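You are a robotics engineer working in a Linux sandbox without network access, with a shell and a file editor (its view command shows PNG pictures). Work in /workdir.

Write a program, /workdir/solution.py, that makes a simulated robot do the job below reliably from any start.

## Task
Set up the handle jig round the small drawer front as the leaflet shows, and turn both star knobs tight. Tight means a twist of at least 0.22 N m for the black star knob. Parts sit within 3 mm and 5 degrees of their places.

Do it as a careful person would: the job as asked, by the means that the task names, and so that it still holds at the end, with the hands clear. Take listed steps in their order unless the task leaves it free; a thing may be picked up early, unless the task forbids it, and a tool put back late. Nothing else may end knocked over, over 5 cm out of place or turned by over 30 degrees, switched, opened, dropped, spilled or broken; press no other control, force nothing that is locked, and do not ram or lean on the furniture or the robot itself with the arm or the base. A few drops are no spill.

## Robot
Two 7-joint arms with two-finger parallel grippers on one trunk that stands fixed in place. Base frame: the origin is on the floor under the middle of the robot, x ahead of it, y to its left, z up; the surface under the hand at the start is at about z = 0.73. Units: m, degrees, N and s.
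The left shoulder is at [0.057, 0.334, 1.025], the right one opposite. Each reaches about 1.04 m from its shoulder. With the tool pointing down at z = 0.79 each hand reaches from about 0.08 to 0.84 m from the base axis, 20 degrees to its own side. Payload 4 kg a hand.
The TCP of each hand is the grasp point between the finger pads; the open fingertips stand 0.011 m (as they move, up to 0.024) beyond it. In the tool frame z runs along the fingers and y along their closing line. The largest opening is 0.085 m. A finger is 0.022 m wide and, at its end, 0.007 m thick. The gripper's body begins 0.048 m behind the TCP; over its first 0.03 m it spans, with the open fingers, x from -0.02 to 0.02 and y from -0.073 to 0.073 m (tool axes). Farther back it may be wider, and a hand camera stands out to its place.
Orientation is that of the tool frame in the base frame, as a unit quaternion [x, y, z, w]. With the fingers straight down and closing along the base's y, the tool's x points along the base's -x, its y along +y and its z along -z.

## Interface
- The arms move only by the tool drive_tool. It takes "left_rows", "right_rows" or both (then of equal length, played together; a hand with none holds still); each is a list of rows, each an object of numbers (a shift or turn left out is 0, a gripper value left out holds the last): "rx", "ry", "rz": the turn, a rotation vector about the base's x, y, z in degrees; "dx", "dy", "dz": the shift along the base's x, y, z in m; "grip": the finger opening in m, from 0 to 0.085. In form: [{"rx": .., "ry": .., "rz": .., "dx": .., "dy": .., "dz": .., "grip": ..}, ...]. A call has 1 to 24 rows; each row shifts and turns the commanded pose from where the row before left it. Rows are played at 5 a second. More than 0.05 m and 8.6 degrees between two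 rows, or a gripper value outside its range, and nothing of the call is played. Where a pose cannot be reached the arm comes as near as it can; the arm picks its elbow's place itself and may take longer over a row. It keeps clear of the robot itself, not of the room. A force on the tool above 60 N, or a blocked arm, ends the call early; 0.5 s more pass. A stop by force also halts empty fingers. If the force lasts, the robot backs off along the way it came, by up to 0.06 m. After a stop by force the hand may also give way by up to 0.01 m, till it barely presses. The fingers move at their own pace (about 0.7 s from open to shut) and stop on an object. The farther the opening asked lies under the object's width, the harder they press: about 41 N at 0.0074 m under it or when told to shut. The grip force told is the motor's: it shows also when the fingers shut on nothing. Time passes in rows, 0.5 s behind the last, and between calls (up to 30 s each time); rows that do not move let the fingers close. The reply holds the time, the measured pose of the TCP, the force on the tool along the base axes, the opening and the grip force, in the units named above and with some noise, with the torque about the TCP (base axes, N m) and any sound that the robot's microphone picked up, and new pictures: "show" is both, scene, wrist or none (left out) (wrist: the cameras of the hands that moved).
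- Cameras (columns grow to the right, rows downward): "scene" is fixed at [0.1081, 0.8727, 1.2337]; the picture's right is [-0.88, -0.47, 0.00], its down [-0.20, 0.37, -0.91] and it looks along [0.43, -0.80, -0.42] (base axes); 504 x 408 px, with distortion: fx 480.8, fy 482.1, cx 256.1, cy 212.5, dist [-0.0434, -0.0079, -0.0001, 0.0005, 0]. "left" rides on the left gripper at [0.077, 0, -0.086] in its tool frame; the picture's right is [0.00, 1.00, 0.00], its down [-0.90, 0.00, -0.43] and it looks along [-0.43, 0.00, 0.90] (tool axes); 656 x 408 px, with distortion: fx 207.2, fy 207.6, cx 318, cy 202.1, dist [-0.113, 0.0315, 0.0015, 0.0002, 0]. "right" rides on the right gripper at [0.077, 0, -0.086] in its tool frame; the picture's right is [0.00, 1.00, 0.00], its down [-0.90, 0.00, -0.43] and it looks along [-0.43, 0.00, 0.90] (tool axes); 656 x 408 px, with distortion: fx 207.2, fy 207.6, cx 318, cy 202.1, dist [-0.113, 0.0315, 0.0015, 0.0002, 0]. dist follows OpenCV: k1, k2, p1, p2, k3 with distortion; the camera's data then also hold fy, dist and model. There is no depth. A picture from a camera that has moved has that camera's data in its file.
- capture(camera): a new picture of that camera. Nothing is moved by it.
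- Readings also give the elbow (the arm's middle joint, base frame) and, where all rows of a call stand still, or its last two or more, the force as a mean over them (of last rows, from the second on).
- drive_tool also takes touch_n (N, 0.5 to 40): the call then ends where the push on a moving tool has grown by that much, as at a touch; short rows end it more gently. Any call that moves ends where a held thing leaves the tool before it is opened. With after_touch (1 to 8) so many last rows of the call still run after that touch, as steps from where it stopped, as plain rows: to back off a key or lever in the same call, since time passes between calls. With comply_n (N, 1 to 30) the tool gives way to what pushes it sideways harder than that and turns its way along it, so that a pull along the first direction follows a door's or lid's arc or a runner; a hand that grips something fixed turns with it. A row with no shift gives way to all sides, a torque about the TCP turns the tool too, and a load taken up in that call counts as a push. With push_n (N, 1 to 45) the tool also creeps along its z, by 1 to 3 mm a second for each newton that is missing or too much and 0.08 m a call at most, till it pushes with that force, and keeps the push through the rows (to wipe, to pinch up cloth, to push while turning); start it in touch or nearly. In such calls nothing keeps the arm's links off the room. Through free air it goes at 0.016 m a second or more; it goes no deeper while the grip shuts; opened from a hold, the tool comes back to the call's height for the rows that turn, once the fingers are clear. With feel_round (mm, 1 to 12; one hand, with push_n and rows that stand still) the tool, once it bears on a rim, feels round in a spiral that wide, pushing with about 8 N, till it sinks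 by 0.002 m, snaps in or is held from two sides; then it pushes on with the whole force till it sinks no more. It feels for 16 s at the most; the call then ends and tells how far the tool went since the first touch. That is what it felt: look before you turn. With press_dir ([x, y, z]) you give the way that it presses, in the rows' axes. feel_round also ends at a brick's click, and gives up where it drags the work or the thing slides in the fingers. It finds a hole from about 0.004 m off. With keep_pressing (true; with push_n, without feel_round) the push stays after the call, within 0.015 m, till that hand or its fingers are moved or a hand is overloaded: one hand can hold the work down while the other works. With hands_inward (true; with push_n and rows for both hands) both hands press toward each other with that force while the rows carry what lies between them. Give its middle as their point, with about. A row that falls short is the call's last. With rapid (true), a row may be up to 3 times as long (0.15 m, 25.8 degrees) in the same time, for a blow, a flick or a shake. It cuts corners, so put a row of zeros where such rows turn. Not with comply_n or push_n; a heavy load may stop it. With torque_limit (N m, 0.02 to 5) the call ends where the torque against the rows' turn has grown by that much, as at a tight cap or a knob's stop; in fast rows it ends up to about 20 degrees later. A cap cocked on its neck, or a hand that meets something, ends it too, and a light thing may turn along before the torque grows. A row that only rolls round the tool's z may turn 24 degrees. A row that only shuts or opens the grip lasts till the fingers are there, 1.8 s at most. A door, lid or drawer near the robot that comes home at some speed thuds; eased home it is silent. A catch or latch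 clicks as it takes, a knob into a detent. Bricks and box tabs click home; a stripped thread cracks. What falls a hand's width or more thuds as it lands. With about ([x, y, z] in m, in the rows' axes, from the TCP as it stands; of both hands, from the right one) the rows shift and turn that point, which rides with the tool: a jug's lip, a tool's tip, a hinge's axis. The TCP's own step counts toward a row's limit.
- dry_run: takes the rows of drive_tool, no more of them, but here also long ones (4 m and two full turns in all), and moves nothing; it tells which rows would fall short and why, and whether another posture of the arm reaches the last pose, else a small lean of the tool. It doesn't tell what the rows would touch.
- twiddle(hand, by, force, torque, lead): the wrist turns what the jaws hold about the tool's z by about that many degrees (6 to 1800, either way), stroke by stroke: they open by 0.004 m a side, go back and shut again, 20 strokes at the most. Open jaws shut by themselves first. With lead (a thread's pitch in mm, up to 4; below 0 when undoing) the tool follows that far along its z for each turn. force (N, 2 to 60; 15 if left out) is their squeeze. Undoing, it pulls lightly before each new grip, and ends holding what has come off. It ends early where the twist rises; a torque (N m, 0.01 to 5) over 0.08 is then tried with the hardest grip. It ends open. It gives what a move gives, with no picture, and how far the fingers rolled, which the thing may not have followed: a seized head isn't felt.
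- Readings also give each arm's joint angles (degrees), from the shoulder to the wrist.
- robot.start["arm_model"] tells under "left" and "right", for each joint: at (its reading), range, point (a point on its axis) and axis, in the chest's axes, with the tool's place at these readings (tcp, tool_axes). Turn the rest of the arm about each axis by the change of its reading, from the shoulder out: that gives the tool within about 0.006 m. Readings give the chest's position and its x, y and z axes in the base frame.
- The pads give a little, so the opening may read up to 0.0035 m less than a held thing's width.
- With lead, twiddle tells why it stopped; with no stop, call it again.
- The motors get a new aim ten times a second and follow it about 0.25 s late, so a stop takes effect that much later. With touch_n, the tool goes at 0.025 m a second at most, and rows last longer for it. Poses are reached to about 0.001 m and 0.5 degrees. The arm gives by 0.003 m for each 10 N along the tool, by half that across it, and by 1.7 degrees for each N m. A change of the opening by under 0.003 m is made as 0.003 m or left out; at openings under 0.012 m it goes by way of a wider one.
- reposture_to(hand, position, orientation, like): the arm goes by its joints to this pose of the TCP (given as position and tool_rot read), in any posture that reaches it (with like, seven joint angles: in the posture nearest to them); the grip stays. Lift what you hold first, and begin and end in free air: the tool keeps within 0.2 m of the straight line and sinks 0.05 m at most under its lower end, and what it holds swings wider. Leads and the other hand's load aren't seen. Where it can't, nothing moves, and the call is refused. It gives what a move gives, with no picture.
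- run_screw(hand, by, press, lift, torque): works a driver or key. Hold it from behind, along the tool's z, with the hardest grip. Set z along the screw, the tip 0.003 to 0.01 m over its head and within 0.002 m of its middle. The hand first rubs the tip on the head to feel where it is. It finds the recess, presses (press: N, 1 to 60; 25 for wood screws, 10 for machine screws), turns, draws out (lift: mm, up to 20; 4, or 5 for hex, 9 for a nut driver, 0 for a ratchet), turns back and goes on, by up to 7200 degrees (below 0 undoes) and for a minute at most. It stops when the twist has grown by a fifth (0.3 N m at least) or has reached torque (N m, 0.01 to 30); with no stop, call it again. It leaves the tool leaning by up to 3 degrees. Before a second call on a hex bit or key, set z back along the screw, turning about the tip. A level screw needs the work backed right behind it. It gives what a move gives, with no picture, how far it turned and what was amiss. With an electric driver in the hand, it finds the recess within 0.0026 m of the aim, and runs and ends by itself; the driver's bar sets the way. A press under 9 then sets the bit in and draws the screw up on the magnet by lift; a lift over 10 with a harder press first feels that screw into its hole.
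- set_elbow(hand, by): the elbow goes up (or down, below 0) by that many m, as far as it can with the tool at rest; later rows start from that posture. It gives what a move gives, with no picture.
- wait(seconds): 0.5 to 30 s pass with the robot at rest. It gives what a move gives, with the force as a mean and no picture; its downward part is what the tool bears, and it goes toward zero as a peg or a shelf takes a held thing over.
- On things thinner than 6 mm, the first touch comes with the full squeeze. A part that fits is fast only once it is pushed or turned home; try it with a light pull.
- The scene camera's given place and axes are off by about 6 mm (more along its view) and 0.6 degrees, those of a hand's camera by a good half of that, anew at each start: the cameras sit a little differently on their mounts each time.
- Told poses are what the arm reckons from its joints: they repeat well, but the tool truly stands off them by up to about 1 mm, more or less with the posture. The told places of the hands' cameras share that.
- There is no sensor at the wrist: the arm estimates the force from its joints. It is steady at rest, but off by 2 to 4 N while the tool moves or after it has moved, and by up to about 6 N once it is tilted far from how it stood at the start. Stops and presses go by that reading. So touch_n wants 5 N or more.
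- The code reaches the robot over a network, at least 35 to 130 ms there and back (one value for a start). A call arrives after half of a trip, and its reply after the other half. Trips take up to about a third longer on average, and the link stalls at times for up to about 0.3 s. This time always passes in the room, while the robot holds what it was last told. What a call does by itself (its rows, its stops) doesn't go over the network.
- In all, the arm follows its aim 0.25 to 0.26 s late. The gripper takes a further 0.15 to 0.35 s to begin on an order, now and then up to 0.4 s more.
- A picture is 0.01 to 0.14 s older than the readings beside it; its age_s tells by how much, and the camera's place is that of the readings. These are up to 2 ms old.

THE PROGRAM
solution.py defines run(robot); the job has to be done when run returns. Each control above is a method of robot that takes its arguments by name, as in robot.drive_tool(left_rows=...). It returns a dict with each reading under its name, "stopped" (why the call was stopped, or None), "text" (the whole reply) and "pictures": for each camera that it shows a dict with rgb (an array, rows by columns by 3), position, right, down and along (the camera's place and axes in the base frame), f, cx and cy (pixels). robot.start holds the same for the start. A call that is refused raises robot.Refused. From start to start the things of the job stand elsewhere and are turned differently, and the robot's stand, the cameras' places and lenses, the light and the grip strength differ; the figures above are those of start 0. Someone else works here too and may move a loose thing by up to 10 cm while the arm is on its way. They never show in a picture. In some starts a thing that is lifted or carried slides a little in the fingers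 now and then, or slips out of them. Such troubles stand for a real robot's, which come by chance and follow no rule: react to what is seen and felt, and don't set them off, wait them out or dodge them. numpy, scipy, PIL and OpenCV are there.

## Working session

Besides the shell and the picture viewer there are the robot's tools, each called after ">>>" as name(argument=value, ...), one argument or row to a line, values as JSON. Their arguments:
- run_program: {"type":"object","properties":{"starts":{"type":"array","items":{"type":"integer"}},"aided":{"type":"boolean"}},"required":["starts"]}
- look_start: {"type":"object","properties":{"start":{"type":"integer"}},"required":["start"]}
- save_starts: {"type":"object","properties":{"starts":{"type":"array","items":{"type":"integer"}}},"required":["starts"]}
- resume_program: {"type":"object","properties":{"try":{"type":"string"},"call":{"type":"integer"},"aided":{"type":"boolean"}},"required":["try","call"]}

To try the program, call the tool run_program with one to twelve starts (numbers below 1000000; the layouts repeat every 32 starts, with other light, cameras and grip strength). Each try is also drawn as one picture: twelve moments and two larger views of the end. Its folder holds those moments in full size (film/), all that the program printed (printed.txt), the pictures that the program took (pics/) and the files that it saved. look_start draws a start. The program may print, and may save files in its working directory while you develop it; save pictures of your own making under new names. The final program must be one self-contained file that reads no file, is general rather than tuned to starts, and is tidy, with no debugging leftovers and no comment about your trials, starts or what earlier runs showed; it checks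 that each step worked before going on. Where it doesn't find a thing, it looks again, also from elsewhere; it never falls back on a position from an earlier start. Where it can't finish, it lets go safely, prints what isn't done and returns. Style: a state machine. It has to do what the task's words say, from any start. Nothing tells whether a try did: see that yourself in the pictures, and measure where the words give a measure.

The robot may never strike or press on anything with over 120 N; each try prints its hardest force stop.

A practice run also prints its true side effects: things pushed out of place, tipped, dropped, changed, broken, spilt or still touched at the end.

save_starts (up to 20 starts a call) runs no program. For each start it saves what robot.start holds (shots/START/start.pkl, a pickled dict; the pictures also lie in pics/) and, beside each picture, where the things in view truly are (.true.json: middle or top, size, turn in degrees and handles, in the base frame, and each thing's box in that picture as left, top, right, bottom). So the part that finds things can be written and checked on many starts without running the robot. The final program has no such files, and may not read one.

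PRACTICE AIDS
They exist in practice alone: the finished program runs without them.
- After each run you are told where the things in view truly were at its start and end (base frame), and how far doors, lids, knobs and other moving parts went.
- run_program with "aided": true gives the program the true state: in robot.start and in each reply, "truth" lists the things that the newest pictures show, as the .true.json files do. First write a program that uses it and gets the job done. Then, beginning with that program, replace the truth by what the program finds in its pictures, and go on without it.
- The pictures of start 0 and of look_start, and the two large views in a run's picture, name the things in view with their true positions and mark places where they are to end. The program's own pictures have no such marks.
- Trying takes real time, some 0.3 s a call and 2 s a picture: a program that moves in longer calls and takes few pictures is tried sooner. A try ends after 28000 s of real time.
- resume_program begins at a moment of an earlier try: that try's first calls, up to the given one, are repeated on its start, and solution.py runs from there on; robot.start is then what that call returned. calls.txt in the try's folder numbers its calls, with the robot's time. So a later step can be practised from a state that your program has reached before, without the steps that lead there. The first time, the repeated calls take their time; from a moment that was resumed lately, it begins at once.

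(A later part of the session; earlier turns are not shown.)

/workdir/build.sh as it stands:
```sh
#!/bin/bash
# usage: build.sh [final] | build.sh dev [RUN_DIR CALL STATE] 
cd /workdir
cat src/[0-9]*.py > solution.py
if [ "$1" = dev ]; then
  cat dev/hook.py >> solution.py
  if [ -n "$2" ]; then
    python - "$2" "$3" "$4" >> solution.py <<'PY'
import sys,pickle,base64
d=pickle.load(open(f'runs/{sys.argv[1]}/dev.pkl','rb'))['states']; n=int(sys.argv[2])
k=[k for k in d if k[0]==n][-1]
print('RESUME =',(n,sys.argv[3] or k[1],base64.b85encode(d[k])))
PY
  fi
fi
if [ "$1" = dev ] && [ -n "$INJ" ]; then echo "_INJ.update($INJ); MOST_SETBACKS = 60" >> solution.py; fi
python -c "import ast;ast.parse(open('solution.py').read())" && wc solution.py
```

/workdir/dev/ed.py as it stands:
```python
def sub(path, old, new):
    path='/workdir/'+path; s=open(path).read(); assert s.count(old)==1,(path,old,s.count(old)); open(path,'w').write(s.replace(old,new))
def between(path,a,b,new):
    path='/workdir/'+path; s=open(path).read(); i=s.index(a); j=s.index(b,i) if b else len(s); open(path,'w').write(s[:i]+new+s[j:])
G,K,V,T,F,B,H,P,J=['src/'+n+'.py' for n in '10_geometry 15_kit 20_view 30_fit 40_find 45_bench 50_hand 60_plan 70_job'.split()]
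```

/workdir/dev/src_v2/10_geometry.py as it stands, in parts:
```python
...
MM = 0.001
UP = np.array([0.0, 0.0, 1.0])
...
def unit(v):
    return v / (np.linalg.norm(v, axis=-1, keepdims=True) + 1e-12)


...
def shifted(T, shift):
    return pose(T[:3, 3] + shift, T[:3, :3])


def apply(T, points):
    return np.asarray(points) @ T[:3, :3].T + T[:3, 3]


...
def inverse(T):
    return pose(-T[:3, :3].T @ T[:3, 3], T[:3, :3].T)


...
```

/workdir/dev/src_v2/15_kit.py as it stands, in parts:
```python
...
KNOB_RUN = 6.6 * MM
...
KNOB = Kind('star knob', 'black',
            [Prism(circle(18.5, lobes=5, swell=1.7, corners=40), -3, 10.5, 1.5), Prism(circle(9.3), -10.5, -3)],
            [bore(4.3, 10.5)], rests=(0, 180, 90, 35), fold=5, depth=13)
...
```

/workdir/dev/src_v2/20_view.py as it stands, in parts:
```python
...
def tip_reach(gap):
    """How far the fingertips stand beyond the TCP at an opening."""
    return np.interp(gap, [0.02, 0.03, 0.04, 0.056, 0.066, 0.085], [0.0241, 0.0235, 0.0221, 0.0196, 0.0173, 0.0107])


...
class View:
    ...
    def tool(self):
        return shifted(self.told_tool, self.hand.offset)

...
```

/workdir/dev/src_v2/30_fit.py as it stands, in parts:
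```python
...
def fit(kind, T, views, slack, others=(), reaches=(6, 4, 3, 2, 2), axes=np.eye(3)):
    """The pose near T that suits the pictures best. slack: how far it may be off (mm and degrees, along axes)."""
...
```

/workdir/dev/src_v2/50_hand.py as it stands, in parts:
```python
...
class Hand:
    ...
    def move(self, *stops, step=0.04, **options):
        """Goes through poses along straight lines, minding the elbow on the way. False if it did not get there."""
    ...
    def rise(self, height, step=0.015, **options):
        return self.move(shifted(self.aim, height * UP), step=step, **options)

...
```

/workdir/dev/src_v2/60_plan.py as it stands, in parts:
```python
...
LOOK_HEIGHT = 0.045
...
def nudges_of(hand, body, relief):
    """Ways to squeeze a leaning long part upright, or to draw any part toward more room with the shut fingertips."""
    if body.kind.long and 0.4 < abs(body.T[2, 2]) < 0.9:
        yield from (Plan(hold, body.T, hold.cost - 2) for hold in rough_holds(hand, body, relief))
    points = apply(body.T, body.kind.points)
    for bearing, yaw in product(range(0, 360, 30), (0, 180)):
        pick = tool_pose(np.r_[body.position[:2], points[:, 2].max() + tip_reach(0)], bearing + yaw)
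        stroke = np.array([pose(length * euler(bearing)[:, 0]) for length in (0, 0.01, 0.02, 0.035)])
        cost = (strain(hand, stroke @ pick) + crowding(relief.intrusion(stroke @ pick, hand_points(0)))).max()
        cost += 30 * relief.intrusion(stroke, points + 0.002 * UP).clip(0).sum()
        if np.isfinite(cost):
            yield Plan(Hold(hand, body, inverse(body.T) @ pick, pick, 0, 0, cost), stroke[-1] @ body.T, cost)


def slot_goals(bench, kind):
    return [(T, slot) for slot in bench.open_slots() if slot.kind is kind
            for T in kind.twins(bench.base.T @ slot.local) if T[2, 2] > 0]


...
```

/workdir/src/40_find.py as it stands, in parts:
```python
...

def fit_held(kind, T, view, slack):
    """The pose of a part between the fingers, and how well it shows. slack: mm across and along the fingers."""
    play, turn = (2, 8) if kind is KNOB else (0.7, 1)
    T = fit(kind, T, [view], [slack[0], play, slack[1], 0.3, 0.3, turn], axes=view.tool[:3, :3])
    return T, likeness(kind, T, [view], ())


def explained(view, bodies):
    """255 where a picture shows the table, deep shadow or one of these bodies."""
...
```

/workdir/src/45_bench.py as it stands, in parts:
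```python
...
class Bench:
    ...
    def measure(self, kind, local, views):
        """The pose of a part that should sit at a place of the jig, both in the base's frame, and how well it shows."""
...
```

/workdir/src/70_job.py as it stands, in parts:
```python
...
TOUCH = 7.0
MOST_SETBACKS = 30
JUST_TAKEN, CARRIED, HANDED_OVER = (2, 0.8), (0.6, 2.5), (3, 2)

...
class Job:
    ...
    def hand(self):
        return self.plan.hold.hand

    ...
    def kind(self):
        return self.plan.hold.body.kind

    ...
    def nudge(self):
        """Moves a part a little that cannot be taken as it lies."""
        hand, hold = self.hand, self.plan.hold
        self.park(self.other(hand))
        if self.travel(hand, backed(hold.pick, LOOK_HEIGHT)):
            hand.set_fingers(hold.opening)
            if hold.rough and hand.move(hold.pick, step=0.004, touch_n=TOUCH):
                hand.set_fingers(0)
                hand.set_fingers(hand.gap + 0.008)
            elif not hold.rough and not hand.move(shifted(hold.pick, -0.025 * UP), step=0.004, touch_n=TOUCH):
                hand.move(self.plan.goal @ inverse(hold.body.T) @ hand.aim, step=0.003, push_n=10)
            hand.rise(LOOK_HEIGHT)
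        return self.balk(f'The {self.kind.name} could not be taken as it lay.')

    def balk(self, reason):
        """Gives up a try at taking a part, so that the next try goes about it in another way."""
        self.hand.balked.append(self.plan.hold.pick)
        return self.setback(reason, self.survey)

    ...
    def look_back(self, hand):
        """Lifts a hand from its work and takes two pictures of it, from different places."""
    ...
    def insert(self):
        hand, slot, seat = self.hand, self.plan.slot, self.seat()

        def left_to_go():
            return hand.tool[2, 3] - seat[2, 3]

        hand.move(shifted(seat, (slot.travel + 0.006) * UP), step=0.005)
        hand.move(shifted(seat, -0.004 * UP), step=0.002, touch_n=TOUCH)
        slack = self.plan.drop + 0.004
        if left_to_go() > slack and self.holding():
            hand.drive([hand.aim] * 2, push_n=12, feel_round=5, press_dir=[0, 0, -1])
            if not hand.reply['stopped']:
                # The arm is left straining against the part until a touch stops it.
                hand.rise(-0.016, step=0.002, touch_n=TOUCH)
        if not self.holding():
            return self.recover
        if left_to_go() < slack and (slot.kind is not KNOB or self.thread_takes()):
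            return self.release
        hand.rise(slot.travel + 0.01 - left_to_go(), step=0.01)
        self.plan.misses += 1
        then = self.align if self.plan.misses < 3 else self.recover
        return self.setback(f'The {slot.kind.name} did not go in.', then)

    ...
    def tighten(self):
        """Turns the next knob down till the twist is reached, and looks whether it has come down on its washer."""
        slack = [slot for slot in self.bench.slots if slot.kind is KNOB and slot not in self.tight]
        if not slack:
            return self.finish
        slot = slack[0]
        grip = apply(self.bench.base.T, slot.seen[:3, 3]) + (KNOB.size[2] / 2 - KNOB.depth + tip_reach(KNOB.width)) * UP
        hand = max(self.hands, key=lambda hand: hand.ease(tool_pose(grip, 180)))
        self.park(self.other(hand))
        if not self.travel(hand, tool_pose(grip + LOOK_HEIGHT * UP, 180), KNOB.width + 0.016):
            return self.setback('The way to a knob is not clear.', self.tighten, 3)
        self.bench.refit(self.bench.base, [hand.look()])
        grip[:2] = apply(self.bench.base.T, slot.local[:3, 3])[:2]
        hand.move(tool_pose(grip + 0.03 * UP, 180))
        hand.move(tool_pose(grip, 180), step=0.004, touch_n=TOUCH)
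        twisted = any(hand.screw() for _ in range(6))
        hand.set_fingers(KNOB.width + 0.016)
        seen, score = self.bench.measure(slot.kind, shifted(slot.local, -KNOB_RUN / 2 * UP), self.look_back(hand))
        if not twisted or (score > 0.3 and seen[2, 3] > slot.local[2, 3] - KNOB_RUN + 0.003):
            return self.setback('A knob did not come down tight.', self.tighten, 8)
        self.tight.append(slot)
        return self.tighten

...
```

```bash
cd /workdir && for r in 055_start19 052_start11; do grep -n -A3 "== choose" runs/$r/log.txt | grep -A2 "plan.*guide bar" | grep "plan\|nudge" | head -8 | cut -c1-190; grep "     guide bar" runs/$r/log.txt | head -14; done; grep -A14 "== nudge" runs/055_start19/log.txt | head -16 | cut -c1-170; grep "== survey\|== choose" runs/055_start19/log.txt | sed -n 10,18p;  grep "== survey\|== choose" runs/052_start11/log.txt | sed -n 8,14p; cat src/10_geometry.py | sed -n 1,79p
```

```text
1074-   plan left guide bar cost 0.26 pick [730.4  96.1 764.2] [-7.5 -0.  90.4] open 40/56 goal [589.4  60.9 779.3] [-180.    0.   -0.] slot True drop 0.0
1076-   > plan_route 5 z850
1216-   plan left guide bar cost -0.58 pick [676.7  59.7 779.5] [ 0.  -0.  90.1] open 37/53 goal [676.7  59.7 748.3] [ 0.1 43.1  0.1] slot False drop 0.0
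1217-== nudge @866 1239s
1218-   > plan_route 5 z1020
1341-   plan left guide bar cost 0.47 pick [678.   28.5 778.3] [ 0. -0. 90.] open 38/54 goal [678.   58.5 747.7] [ 0.  41.1 -0. ] slot False drop 0.0
1342-== nudge @972 1414s
1343-   > plan_route 5 z1020
     guide bar 0.65 [730.5  93.8 746.2] [ 0.5 -0.  -0. ]
     guide bar 0.65 [730.4  93.8 746.4] [ 0.4 -0.  -0. ]
     guide bar 0.68 [730.6  93.8 746.1] [ 0.4 -0.  -0. ]
     guide bar 0.66 [730.6  93.7 746.2] [ 0.4 -0.  -0. ]
     guide bar 0.66 [730.5  93.9 746.3] [ 0.4 -0.  -0. ]
     guide bar 0.59 [676.7  59.7 748.3] [ 0.1 43.1  0.1]
     guide bar 0.61 [678.   58.5 747.7] [ 0.  41.1 -0. ]
     guide bar 0.61 [677.2  56.8 747.9] [ 0.1 42.2  0. ]
     guide bar 0.60 [677.1  58.4 748. ] [-0.  42.4 -0.1]
     guide bar 0.61 [678.4  57.8 747.9] [ 0.1 40.8  0.1]
     guide bar 0.59 [677.5  59.5 748. ] [ 0.1 41.7  0.1]
     guide bar 0.62 [677.7  58.2 747.8] [-0.  41.7 -0. ]
     guide bar 0.58 [677.5  56.4 747.8] [ 0.  41.8 -0. ]
     guide bar 0.61 [678.   57.7 747.8] [ 0.1 41.3  0.1]
606-   plan left guide bar cost 1.18 pick [724.2  63.  764.3] [-7.5  0.  89.8] open 40/56 goal [589.3  60.3 779.2] [-180.    -0.1    0.1] slot True drop 0.0
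608-   > plan_route 5 z858
748-   plan left guide bar cost 0.63 pick [679.2  62.  779.8] [ 0.  -0.  90.1] open 38/54 goal [679.2  62.  747.4] [ 0.1 39.6 -0. ] slot False drop 0.0
749-== nudge @498 912s
750-   > plan_route 5 z1020
876-   plan left guide bar cost 0.47 pick [677.1  30.5 778.9] [ 0.  -0.  90.1] open 38/54 goal [677.   60.5 748. ] [ 0.1 42.5  0. ] slot False drop 0.0
877-== nudge @607 1222s
878-   > plan_route 5 z1020
     guide bar 0.68 [724.6  60.8 745.9] [-0. -0. -0.]
     guide bar 0.67 [724.2  60.8 746.4] [-0.2 -0.  -0. ]
     guide bar 0.58 [679.2  62.  747.4] [ 0.1 39.6 -0. ]
     guide bar 0.63 [677.   60.5 748. ] [ 0.1 42.5  0. ]
     guide bar 0.62 [677.8  59.1 747.8] [ 0.1 41.2  0.1]
     guide bar 0.62 [678.1  60.9 747.8] [ 0.1 41.   0.1]
     guide bar 0.63 [677.3  59.4 748. ] [ 0.  42.4 -0.1]
     guide bar 0.61 [678.4  58.2 747.7] [ 0.  40.6 -0.1]
     guide bar 0.64 [677.6  57.3 747.9] [ 0.  41.8 -0. ]
     guide bar 0.61 [677.6  59.2 747.8] [ 0.1 41.7  0. ]
== nudge @866 1239s
   > plan_route 5 z1020
  867 t1587 l 12  [675.4  60.3 824.2] [ 0.1  0.2 90. ] F[-1.2 -0.9  2.2] g85.1 E[ 412  206 1220]  
  868 t1589 l 2  [675.1  60.4 824. ] [ 0.   0.2 90. ] F[-1.4 -1.6  2.3] g54.0 E[ 411  206 1221]  
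  869 t1592 l 12 {'touch_n': 7.0} [676.2  60.2 780. ] [ 0.   0.2 90. ] F[-0.7  0.   3. ] g54.0 E[ 420  204 1202]  
  870 t1593 l 2  [673.3  58.4 791.5] [-0.1 -0.1 89.9] F[-12.8   1.   16.4] g0.0 E[ 416  204 1208]  
  871 t1595 l 2  [673.4  58.3 791.6] [-0.1 -0.1 89.9] F[-3.4 -1.6  0.9] g8.1 E[ 416  204 1210]  
  872 t1597 l 4  [675.7  60.5 825.3] [-0.1 -0.1 89.9] F[-2.4 -1.6  0.5] g8.1 E[ 411  207 1222]  
!! The guide bar could not be taken as it lay.
== survey @872 1247s
   > plan_route 5 z825
  873 t1600 l 12  [ 380.   361.  1019.5] [ 0.2  0.  90.3] F[-1.2 -2.1  0.4] g8.1 E[  87  344 1443]  
  874 t1602 l 2  [ 380.2  360.2 1019.6] [ 0.2  0.1 90.2] F[ 0.2 -2.5  0.5] g85.1 E[  88  344 1443]  
  875 t1602 l 1  [ 380.3  360.2 1019.6] [ 0.2  0.1 90.2] F[ 0.2 -2.6  0.5] g85.1 E[  88  344 1443]  
  876 t1603 l 1 {'show': 'wrist'} [ 380.3  360.2 1019.6] [ 0.2  0.1 90.2] F[ 0.3 -2.6  0.6] g85.1 E[  88  344 1443]  
--
== survey @348 568s
== choose @446 705s
== choose @463 725s
== survey @481 739s
== choose @580 858s
== survey @595 873s
== choose @697 962s
== choose @717 983s
== choose @733 1003s
== choose @308 587s
== choose @328 602s
== choose @345 616s
== choose @363 632s
== choose @385 654s
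== survey @401 665s
== choose @498 909s
"""Sets up the handle jig round the small drawer front, step by step as the leaflet shows, and tightens its knobs.

Things are found by fitting their known shapes to the pictures of the two hand cameras. Each part is then picked
up, measured in the fingers, lowered into its place by touch, and looked at again before the next one is taken.
The state machine that does so is the class Job, at the end of this file.
"""
from dataclasses import dataclass, replace
from functools import cache, cached_property
from itertools import chain, islice, product

import cv2
import numpy as np
from scipy.spatial.transform import Rotation

MM = 0.001
UP = np.array([0.0, 0.0, 1.0])
FINGERS_DOWN = np.diag([-1.0, 1.0, -1.0])


# ------------------------------------------------------------------------------------------------------------- geometry

def unit(v):
    return v / (np.linalg.norm(v, axis=-1, keepdims=True) + 1e-12)


def pose(position=(0, 0, 0), rotation=np.eye(3)):
    T = np.eye(4)
    T[:3, :3], T[:3, 3] = rotation, position
    return T


def euler(yaw=0.0, pitch=0.0, roll=0.0):
    return Rotation.from_euler('ZYX', [yaw, pitch, roll], degrees=True).as_matrix()


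def spin(rotation_vector):
    return cv2.Rodrigues(np.asarray(rotation_vector, float))[0]


def shifted(T, shift):
    return pose(T[:3, 3] + shift, T[:3, :3])


def apply(T, points):
    return np.asarray(points) @ T[:3, :3].T + T[:3, 3]


def carried(poses, points):
    """The points as each of many poses carries them: [pose, point, axis]."""
    return np.einsum('nij,pj->npi', poses[:, :3, :3], points, optimize=True) + poses[:, None, :3, 3]


def inverse(T):
    return pose(-T[:3, :3].T @ T[:3, 3], T[:3, :3].T)


def between(T, other, share):
    turn = Rotation.from_matrix(other[:3, :3] @ T[:3, :3].T).as_rotvec()
    return pose(T[:3, 3] + share * (other - T)[:3, 3], spin(share * turn) @ T[:3, :3])


def angle_between(a, b):
    return np.degrees(np.arccos(np.clip(np.sum(unit(a) * unit(b), axis=-1), -1, 1)))


def turn_between(T, other):
    return np.degrees(Rotation.from_matrix(T[:3, :3].T @ other[:3, :3]).magnitude())


def tool_pose(position, yaw, pitch=0.0, roll=0.0):
    """Fingers down at zero angles; a positive pitch raises the hand's camera."""
    return pose(position, euler(yaw, pitch, roll) @ FINGERS_DOWN)


def tool_angles(T):
    """How a tool is leant from straight down (a rotation vector's x and y) and its yaw before that, in degrees."""
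    lean = unit(np.cross(-UP, T[:3, 2])) * angle_between(-UP, T[:3, 2])
    level = spin(np.radians(-lean)) @ T[:3, :3] @ FINGERS_DOWN
    return np.r_[lean[:2], np.degrees(np.arctan2(level[1, 0], level[0, 0]))]
```

```bash
cd /workdir && cat > /tmp/e.py <<'E'
exec(open('/workdir/dev/ed.py').read())
sub(P,'''    """Ways to squeeze a leaning long part upright, or to draw any part toward more room with the shut fingertips."""''',
'''    """Ways to tip a leaning long part up on its edge, or to draw any part toward more room with the shut fingertips."""''')
sub(P,'''def slot_goals(''','''def tipping_arc(hold):
    """Shifts that bring one finger to the high edge of a leaning long part, and take that edge up over its foot."""
    T, width = hold.body.T, hold.body.kind.size[0]
    slope = T[:3, 0] * np.sign(T[2, 0])
    lead = -unit(slope * [1, 1, 0]) * ((hold.opening - hold.width) / 2 + MM)
    return [lead + width * (unit(way) - slope) for way in np.linspace(slope, UP, 8)]


def slot_goals(''')
between(J,"            if hold.rough and hand.move(hold.pick","            hand.rise(LOOK_HEIGHT)\n        return self.balk(f'The {self.kind.name} could",'''            touched = not hand.move(shifted(hold.pick, -(0.008 if hold.rough else 0.025) * UP), step=0.003, touch_n=TOUCH)
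            if hold.rough:
                arc = [shifted(hand.aim, shift) for shift in tipping_arc(hold)]
                hand.move(*arc, between(arc[-1], arc[0], 0.25), step=0.003, touch_n=20)
            elif touched:
                hand.move(self.plan.goal @ inverse(hold.body.T) @ hand.aim, step=0.003, push_n=10)
''')
sub(J,"JUST_TAKEN, CARRIED, HANDED_OVER = (2, 0.8), (0.6, 2.5), (3, 2)","JUST_TAKEN, CARRIED, HANDED_OVER, MISSED = (2, 0.8, 0.3), (0.6, 2.5, 0.3), (3, 2, 0.3), (2, 2.5, 6)")
sub(J,"        self.plan.misses += 1\n","        self.plan.misses += 1\n        self.slack = MISSED\n")
between(F,"def fit_held","    return T, likeness",'''def fit_held(kind, T, view, slack):
    """The pose of a part between the fingers, and how well it shows.

    slack: how far it may have slid across and along the fingers (mm), and tipped between their pads (degrees).
    """
    play, turn = (2, 8) if kind is KNOB else (0.7, 1)
    T = fit(kind, T, [view], [slack[0], play, slack[1], 0.3, slack[2], turn], axes=view.tool[:3, :3])
''')
E
python /tmp/e.py && grep "== choose" runs/055_start19/log.txt | sed -n 12,16p && INJ="until=6" ./build.sh dev 055_start19 866 choose
```

```text
== choose @717 983s
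== choose @733 1003s
== choose @753 1024s
== choose @866 1238s
== choose @972 1412s
  2098  13418 122516 solution.py
```

>>> resume_program(
  try="055_start19",
  call=866,
  aided=true,
)

```text
start 19: the program ran to its end; ended at 1818 s after 139 calls; force stops 0; side effects: none; picture: runs/057_start19/film.png
truly, at the start (base frame, m): brass dog middle [0.408, 0.201, 0.747], turned -97.0 degrees; brass dog middle [0.465, 0.029, 0.747], turned 169.0 degrees; brass dog middle [0.808, 0.293, 0.747], turned -42.0 degrees; brass dog middle [0.445, -0.045, 0.747], turned 169.0 degrees; silver drill bush middle [0.504, 0.22, 0.741], turned 1.0 degrees; silver drill bush middle [0.501, 0.186, 0.741], turned 162.0 degrees; black drill bush middle [0.817, 0.35, 0.741], turned 151.0 degrees; small drawer front middle [0.462, -0.223, 0.739], turned 48.0 degrees; dowelled fence middle [0.603, -0.21, 0.749], turned -90.0 degrees; red guide bar middle [0.731, 0.093, 0.746], turned -89.0 degrees; spacer block middle [0.869, -0.281, 0.739], turned -106.0 degrees; thick washer middle [0.735, 0.355, 0.766], turned -90.0 degrees; spacer block middle [0.651, -0.147, 0.739], turned 90.0 degrees; thick washer middle [0.735, 0.295, 0.766], turned -90.0 degrees; black star knob middle [0.75, -0.172, 0.74], turned -38.0 degrees; black star knob middle [0.759, -0.288, 0.74], turned 114.0 degrees
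truly, at the end (base frame, m): brass dog middle [0.628, 0.116, 0.753], turned -101.0 degrees; brass dog middle [0.629, 0.005, 0.753], turned 167.0 degrees; brass dog middle [0.59, 0.155, 0.753], turned -43.0 degrees; brass dog middle [0.59, -0.036, 0.753], turned 130.0 degrees; silver drill bush middle [0.504, 0.22, 0.741], turned 1.0 degrees; silver drill bush middle [0.501, 0.186, 0.741], turned 162.0 degrees; black drill bush middle [0.817, 0.35, 0.741], turned 151.0 degrees; small drawer front middle [0.589, 0.06, 0.763], turned 90.0 degrees; dowelled fence middle [0.551, 0.06, 0.756], turned -90.0 degrees; red guide bar middle [0.591, 0.06, 0.779], turned 90.0 degrees; spacer block middle [0.589, 0.184, 0.763], turned 1.0 degrees; thick washer middle [0.735, 0.355, 0.766], turned -90.0 degrees; spacer block middle [0.589, -0.064, 0.763], turned -180.0 degrees; thick washer middle [0.735, 0.295, 0.766], turned -90.0 degrees; black star knob middle [0.75, -0.172, 0.74], turned -38.0 degrees; black star knob middle [0.759, -0.288, 0.74], turned 114.0 degrees
[871] The guide bar could not be taken as it lay.
1005 calls, 46 pics, 135s
```

```bash
cd /workdir && grep -A8 "== nudge" runs/057_start19/log.txt | cut -c1-190; grep "     guide bar" runs/057_start19/log.txt; INJ="until=6" ./build.sh dev 052_start11 498 choose
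```

```text
== nudge @866 1s
   > plan_route 5 z1020
  867 t1558 l 12  [676.8  58.3 824.5] [ 0.1  0.2 90. ] F[-2.2 -0.6  1.3] g85.1 E[ 411  205 1218]  
  868 t1560 l 2  [676.6  59.4 824.6] [ 0.1  0.2 90. ] F[-2.5 -1.3  0.1] g54.0 E[ 412  205 1217]  
  869 t1564 l 18 {'touch_n': 7.0} [677.1  58.9 773.8] [ 0.1  0.2 90. ] F[-2.2  0.5  4.7] g54.4 E[ 421  201 1196]  
  870 t1569 l 21 {'touch_n': 20} [707.7  59.3 781.5] [ 0.1  0.1 90. ] F[-1.5 -0.9  1.2] g54.0 E[ 434  198 1162]  
  871 t1570 l 4  [707.8  59.1 826.2] [ 0.   0.2 90. ] F[-1.9 -2.2  1.2] g54.0 E[ 430  198 1177]  
!! The guide bar could not be taken as it lay.
== survey @871 4s
     guide bar 0.55 [692.1  59.4 750. ] [57.8 90.  57.5]
  2098  13418 122313 solution.py
```

>>> resume_program(
  try="052_start11",
  call=498,
  aided=true,
)

```text
start 11: the program ran to its end; ended at 1151 s after 141 calls; force stops 0; side effects: none; picture: runs/058_start11/film.png
truly, at the start (base frame, m): brass dog middle [0.411, 0.121, 0.747], turned 52.0 degrees; brass dog middle [0.477, 0.057, 0.747], turned -151.0 degrees; brass dog middle [0.312, 0.264, 0.747], turned 29.0 degrees; brass dog middle [0.728, 0.416, 0.747], turned 125.0 degrees; silver drill bush middle [0.476, 0.146, 0.741], turned 32.0 degrees; silver drill bush middle [0.492, 0.101, 0.741], turned -153.0 degrees; black drill bush middle [0.45, 0.212, 0.741], turned 151.0 degrees; small drawer front middle [0.448, -0.16, 0.739], turned 165.0 degrees; dowelled fence middle [0.859, -0.206, 0.746], turned -110.0 degrees; red guide bar middle [0.725, 0.06, 0.746], turned -90.0 degrees; spacer block middle [0.61, -0.114, 0.739], turned -69.0 degrees; thick washer middle [0.735, 0.355, 0.766], turned -90.0 degrees; spacer block middle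 [0.525, -0.368, 0.739], turned 176.0 degrees; thick washer middle [0.735, 0.295, 0.766], turned -90.0 degrees; black star knob middle [0.704, -0.17, 0.74], turned 156.0 degrees; black star knob middle [0.74, -0.262, 0.74], turned 122.0 degrees
truly, at the end (base frame, m): brass dog middle [0.629, 0.115, 0.753], turned 56.0 degrees; brass dog middle [0.628, 0.005, 0.753], turned -163.0 degrees; brass dog middle [0.59, -0.035, 0.753], turned -48.0 degrees; brass dog middle [0.59, 0.156, 0.753], turned 123.0 degrees; silver drill bush middle [0.476, 0.146, 0.741], turned 32.0 degrees; silver drill bush middle [0.492, 0.101, 0.741], turned -153.0 degrees; black drill bush middle [0.45, 0.212, 0.741], turned 151.0 degrees; small drawer front middle [0.59, 0.06, 0.763], turned 90.0 degrees; dowelled fence middle [0.551, 0.06, 0.756], turned -90.0 degrees; red guide bar middle [0.591, 0.061, 0.779], turned 90.0 degrees; spacer block middle [0.591, 0.185, 0.763], turned -89.0 degrees; thick washer middle [0.735, 0.355, 0.766], turned -90.0 degrees; spacer block middle [0.591, -0.064, 0.763], turned -180.0 degrees; thick washer middle [0.735, 0.295, 0.766], turned -90.0 degrees; black star knob middle [0.704, -0.17, 0.74], turned 156.0 degrees; black star knob middle [0.74, -0.262, 0.74], turned 122.0 degrees
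[503] The guide bar could not be taken as it lay.
639 calls, 47 pics, 133s
```

```bash
cd /workdir && awk '/== tighten/{f=1} f' runs/055_start23/log.txt | grep -v " [lr] \(2\|24\|1\) *\[" | cut -c1-330 | head -50; grep -n "knob" runs/055_start23/log.txt | grep "INJ\|!!"
```

```text
== tighten @673 973s
   > plan_route 5 z900
  674 t1224 r 6  [ 590. -117.  872.] [   0.3   -0.2 -179.9] F[-0.3  0.  -0.1] g45.2 E[ 309 -162 1319]  
  676 t1226 r 1 {'show': 'wrist'} [ 591.3 -117.   871.5] [  0.2   0.3 180. ] F[ 0.  -0.9  0.6] g54.0 E[ 312 -162 1316]  
  678 t1229 r 8 {'touch_n': 7.0} [ 590.3 -116.9  827.3] [  -0.2   -0.3 -179.9] F[-0.2  0.2 -0.4] g54.0 E[ 324 -154 1302]  
  679 t1295 r twiddle {'by': 900, 'force': 15, 'torque': 0.35, 'lead': 1.25} [ 589.3 -115.5  827.7] [ 0.7 -0.5 10. ] F[-0.7  0.7  0.3] g58.0 E[ 306 -100 1278]  fingers rolled: 890.0
  680 t1357 r twiddle {'by': 900, 'force': 15, 'torque': 0.35, 'lead': 1.25} [ 589.8 -115.5  828.2] [ 0.  -0.5  9.9] F[ 0.8 -0.9 -0.4] g58.0 E[ 306 -102 1278]  fingers rolled: 720.0
  681 t1416 r twiddle {'by': 900, 'force': 15, 'torque': 0.35, 'lead': 1.25} [ 588.5 -116.7  833.6] [  0.9  -1.  148.8] F[0.4 0.3 0.6] g0.0 E[ 334 -201 1317] the grip shut on nothing fingers rolled: 450.0
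  682 t1418 r twiddle {'by': 900, 'force': 15, 'torque': 0.35, 'lead': 1.25} [ 588.5 -116.7  833.6] [  0.9  -1.  148.8] F[0.2 0.3 0.6] g0.0 E[ 334 -201 1317] the jaws are shut, and hold nothing fingers rolled: 0.0
  683 t1421 r twiddle {'by': 900, 'force': 15, 'torque': 0.35, 'lead': 1.25} [ 588.5 -116.7  833.6] [  0.9  -1.  148.8] F[0.3 0.2 0.5] g0.0 E[ 334 -201 1317] the jaws are shut, and hold nothing fingers rolled: 0.0
  684 t1423 r twiddle {'by': 900, 'force': 15, 'torque': 0.35, 'lead': 1.25} [ 588.5 -116.7  833.6] [  0.9  -1.  148.8] F[0.2 0.2 0.7] g0.0 E[ 334 -201 1317] the jaws are shut, and hold nothing fingers rolled: 0.0
  686 t1426 r 4  [ 587.6 -116.8  878.5] [  0.9  -1.  148.9] F[-1.1 -0.6 -1.4] g53.6 E[ 318 -209 1334]  
  687 t1426 r 1 {'show': 'wrist'} [ 587.5 -116.8  878.1] [  0.9  -1.  148.9] F[-1.  -0.6 -1.3] g53.6 E[ 318 -209 1334]  
   > plan_route 5 z879
  689 t1429 r 1 {'show': 'wrist'} [613.5 -73.5 903.4] [  0.9  -1.  148.9] F[ 0.5 -0.9  0.1] g53.6 E[ 331 -188 1314]  
   > measure star knob 0.78 off [ 0.4 -0.4 -4.3] [-0.5 -0.3 61.1]
!! A knob did not come down tight.
== tighten @689 1056s
   > plan_route 5 z904
  690 t1432 r 5  [ 590.3 -117.2  871.4] [  -0.2    0.1 -179.7] F[-1.2 -0.4 -0.7] g53.6 E[ 333 -223 1326]  
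  691 t1433 r 1 {'show': 'wrist'} [ 590.3 -117.1  871.4] [  -0.2    0.1 -179.7] F[-1.2 -0.3 -0.7] g53.6 E[ 333 -223 1326]  
  693 t1436 r 8 {'touch_n': 7.0} [ 590.7 -117.1  826.9] [  -0.2    0.1 -179.7] F[0.9 0.1 0.5] g53.6 E[ 349 -217 1309]  
  694 t1449 r twiddle {'by': 900, 'force': 15, 'torque': 0.35, 'lead': 1.25} [ 590.6 -116.1  827.3] [  0.1   0.1 158.8] F[-0.9 -1.2  0.6] g59.2 E[ 343 -203 1309] the twist at the wrist rose to the torque asked for fingers rolled: 17.0 / stopped: the twist at the wrist rose to the torque asked for
  696 t1451 r 4  [ 590.5 -115.9  872.7] [  0.2   0.1 158.8] F[-0.2  0.7 -0.1] g54.0 E[ 327 -210 1327]  
  697 t1452 r 1 {'show': 'wrist'} [ 590.4 -115.8  872.4] [  0.1   0.1 158.8] F[-0.2  0.7  0.2] g54.0 E[ 327 -209 1326]  
   > plan_route 5 z873
  699 t1454 r 1 {'show': 'wrist'} [608.4 -69.2 897.3] [  0.1   0.1 158.8] F[ 0.8 -0.6 -0.2] g54.0 E[ 335 -186 1309]  
   > measure star knob 0.80 off [ 0.1 -0.3 -4.4] [-0.5 -0.5 50.5]
== tighten @699 1069s
   > plan_route 5 z898
  700 t1458 r 16  [ 380.6 -360.3 1019.1] [  0.4  -0.1 -90.2] F[ 0.6  0.  -0.7] g54.0 E[  89 -343 1444]  
   > plan_route 5 z1020
  703 t1464 l 13  [591.  133.7 870.4] [  0.3  -0.  179.9] F[-1.   1.2  1.2] g54.5 E[ 323  204 1328]  
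  704 t1465 l 1 {'show': 'wrist'} [590.7 134.  870.5] [  0.3  -0.1 179.8] F[-0.6  1.1  0.6] g54.5 E[ 323  205 1329]  
  706 t1468 l 8 {'touch_n': 7.0} [589.4 133.9 824.8] [   0.    -0.1 -179.9] F[-0.3  0.6  0.5] g54.5 E[ 338  199 1312]  
  707 t1534 l twiddle {'by': 900, 'force': 15, 'torque': 0.35, 'lead': 1.25} [590.1 134.5 823.1] [ 0.8 -0.3  0.2] F[-1.2  0.8  0.2] g58.0 E[ 394  330 1279]  fingers rolled: 900.0
  708 t1596 l twiddle {'by': 900, 'force': 15, 'torque': 0.35, 'lead': 1.25} [589.5 134.6 821.8] [  0.6  -0.  -30.3] F[-0.9  1.1  0.1] g58.4 E[ 407  352 1261]  fingers rolled: 750.0
  709 t1652 l twiddle {'by': 900, 'force': 15, 'torque': 0.35, 'lead': 1.25} [589.5 134.5 821.5] [  0.6  -0.4 137.5] F[-0.4  0.5  0.9] g56.8 E[ 356  246 1311] the twist at the wrist rose to the torque asked for fingers rolled: 424.0 / stopped: the twist at the wrist rose to the torque asked for
  711 t1654 l 4  [589.6 134.9 866.4] [  0.6  -0.4 137.5] F[-0.2  1.3 -1.6] g53.6 E[ 340  251 1328]  
  712 t1655 l 1 {'show': 'wrist'} [589.7 134.9 866.6] [  0.6  -0.4 137.5] F[-0.3  1.3 -1.7] g53.6 E[ 341  251 1328]  
   > plan_route 5 z867
  714 t1657 l 1 {'show': 'wrist'} [623.1 172.2 891. ] [  0.6  -0.4 137.5] F[ 0.1  0.1 -0.2] g53.6 E[ 351  272 1323]  
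   > measure star knob 0.79 off [ 0.6 -0.1 -4. ] [-0.8 -0.8 42.3]
== tighten @714 1140s
== finish @714 1140s
   > plan_route 5 z891
  715 t1659 l 9  [ 379.9  360.3 1019.8] [-0.2 -0.2 90.3] F[-0.3  1.4  0.1] g53.6 E[  87  347 1443]  
== report @716 1141s
!! The jig is set up and both knobs are tight.
1103:!! A knob did not come down tight.
1144:!! The jig is set up and both knobs are tight.
```

```bash
cd /workdir && grep -h "twiddle.*rose to the torque" runs/04[56]_*/log.txt runs/05*/log.txt | sed 's/.*1.25} \[//; s/\].*//' | awk '{print int($3+0.5)}' | sort -n | uniq -c | tr '\n' ';'; cat > /tmp/e.py <<'E'
exec(open('/workdir/dev/ed.py').read())
sub(J,'''        grip = apply(self.bench.base.T, slot.seen[:3, 3]) + (KNOB.size[2] / 2 - KNOB.depth + tip_reach(KNOB.width)) * UP
''','''        midway = shifted(slot.local, -KNOB_RUN / 2 * UP)
        grip = apply(self.bench.base.T, midway[:3, 3]) + (KNOB.size[2] / 2 - KNOB.depth + tip_reach(KNOB.width)) * UP
''')
sub(J,"self.bench.measure(slot.kind, shifted(slot.local, -KNOB_RUN / 2 * UP), self.look_back(hand))","self.bench.measure(KNOB, midway, self.look_back(hand))")
sub(J,'''            touched = not hand.move(shifted(hold.pick, -(0.008 if hold.rough else 0.025) * UP), step=0.003, touch_n=TOUCH)
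''','''            lowest = shifted(hold.pick, -(0.008 if hold.rough else 0.025) * UP)
            touched = not hand.move(lowest, step=0.003, touch_n=TOUCH)
''')
sub(P,"or to draw any part toward more room with the shut fingertips.","or to draw any part toward more room with shut fingertips.")
E
python /tmp/e.py; awk 'length>120{print FILENAME": "FNR}' src/*.py; INJ="p=0.35, late=0.35" ./build.sh dev
```

```text
      1 818;      6 819;      6 820;     27 821;     33 822;     16 823;      3 824;      1 825;      1 827;  2099  13419 109178 solution.py
```

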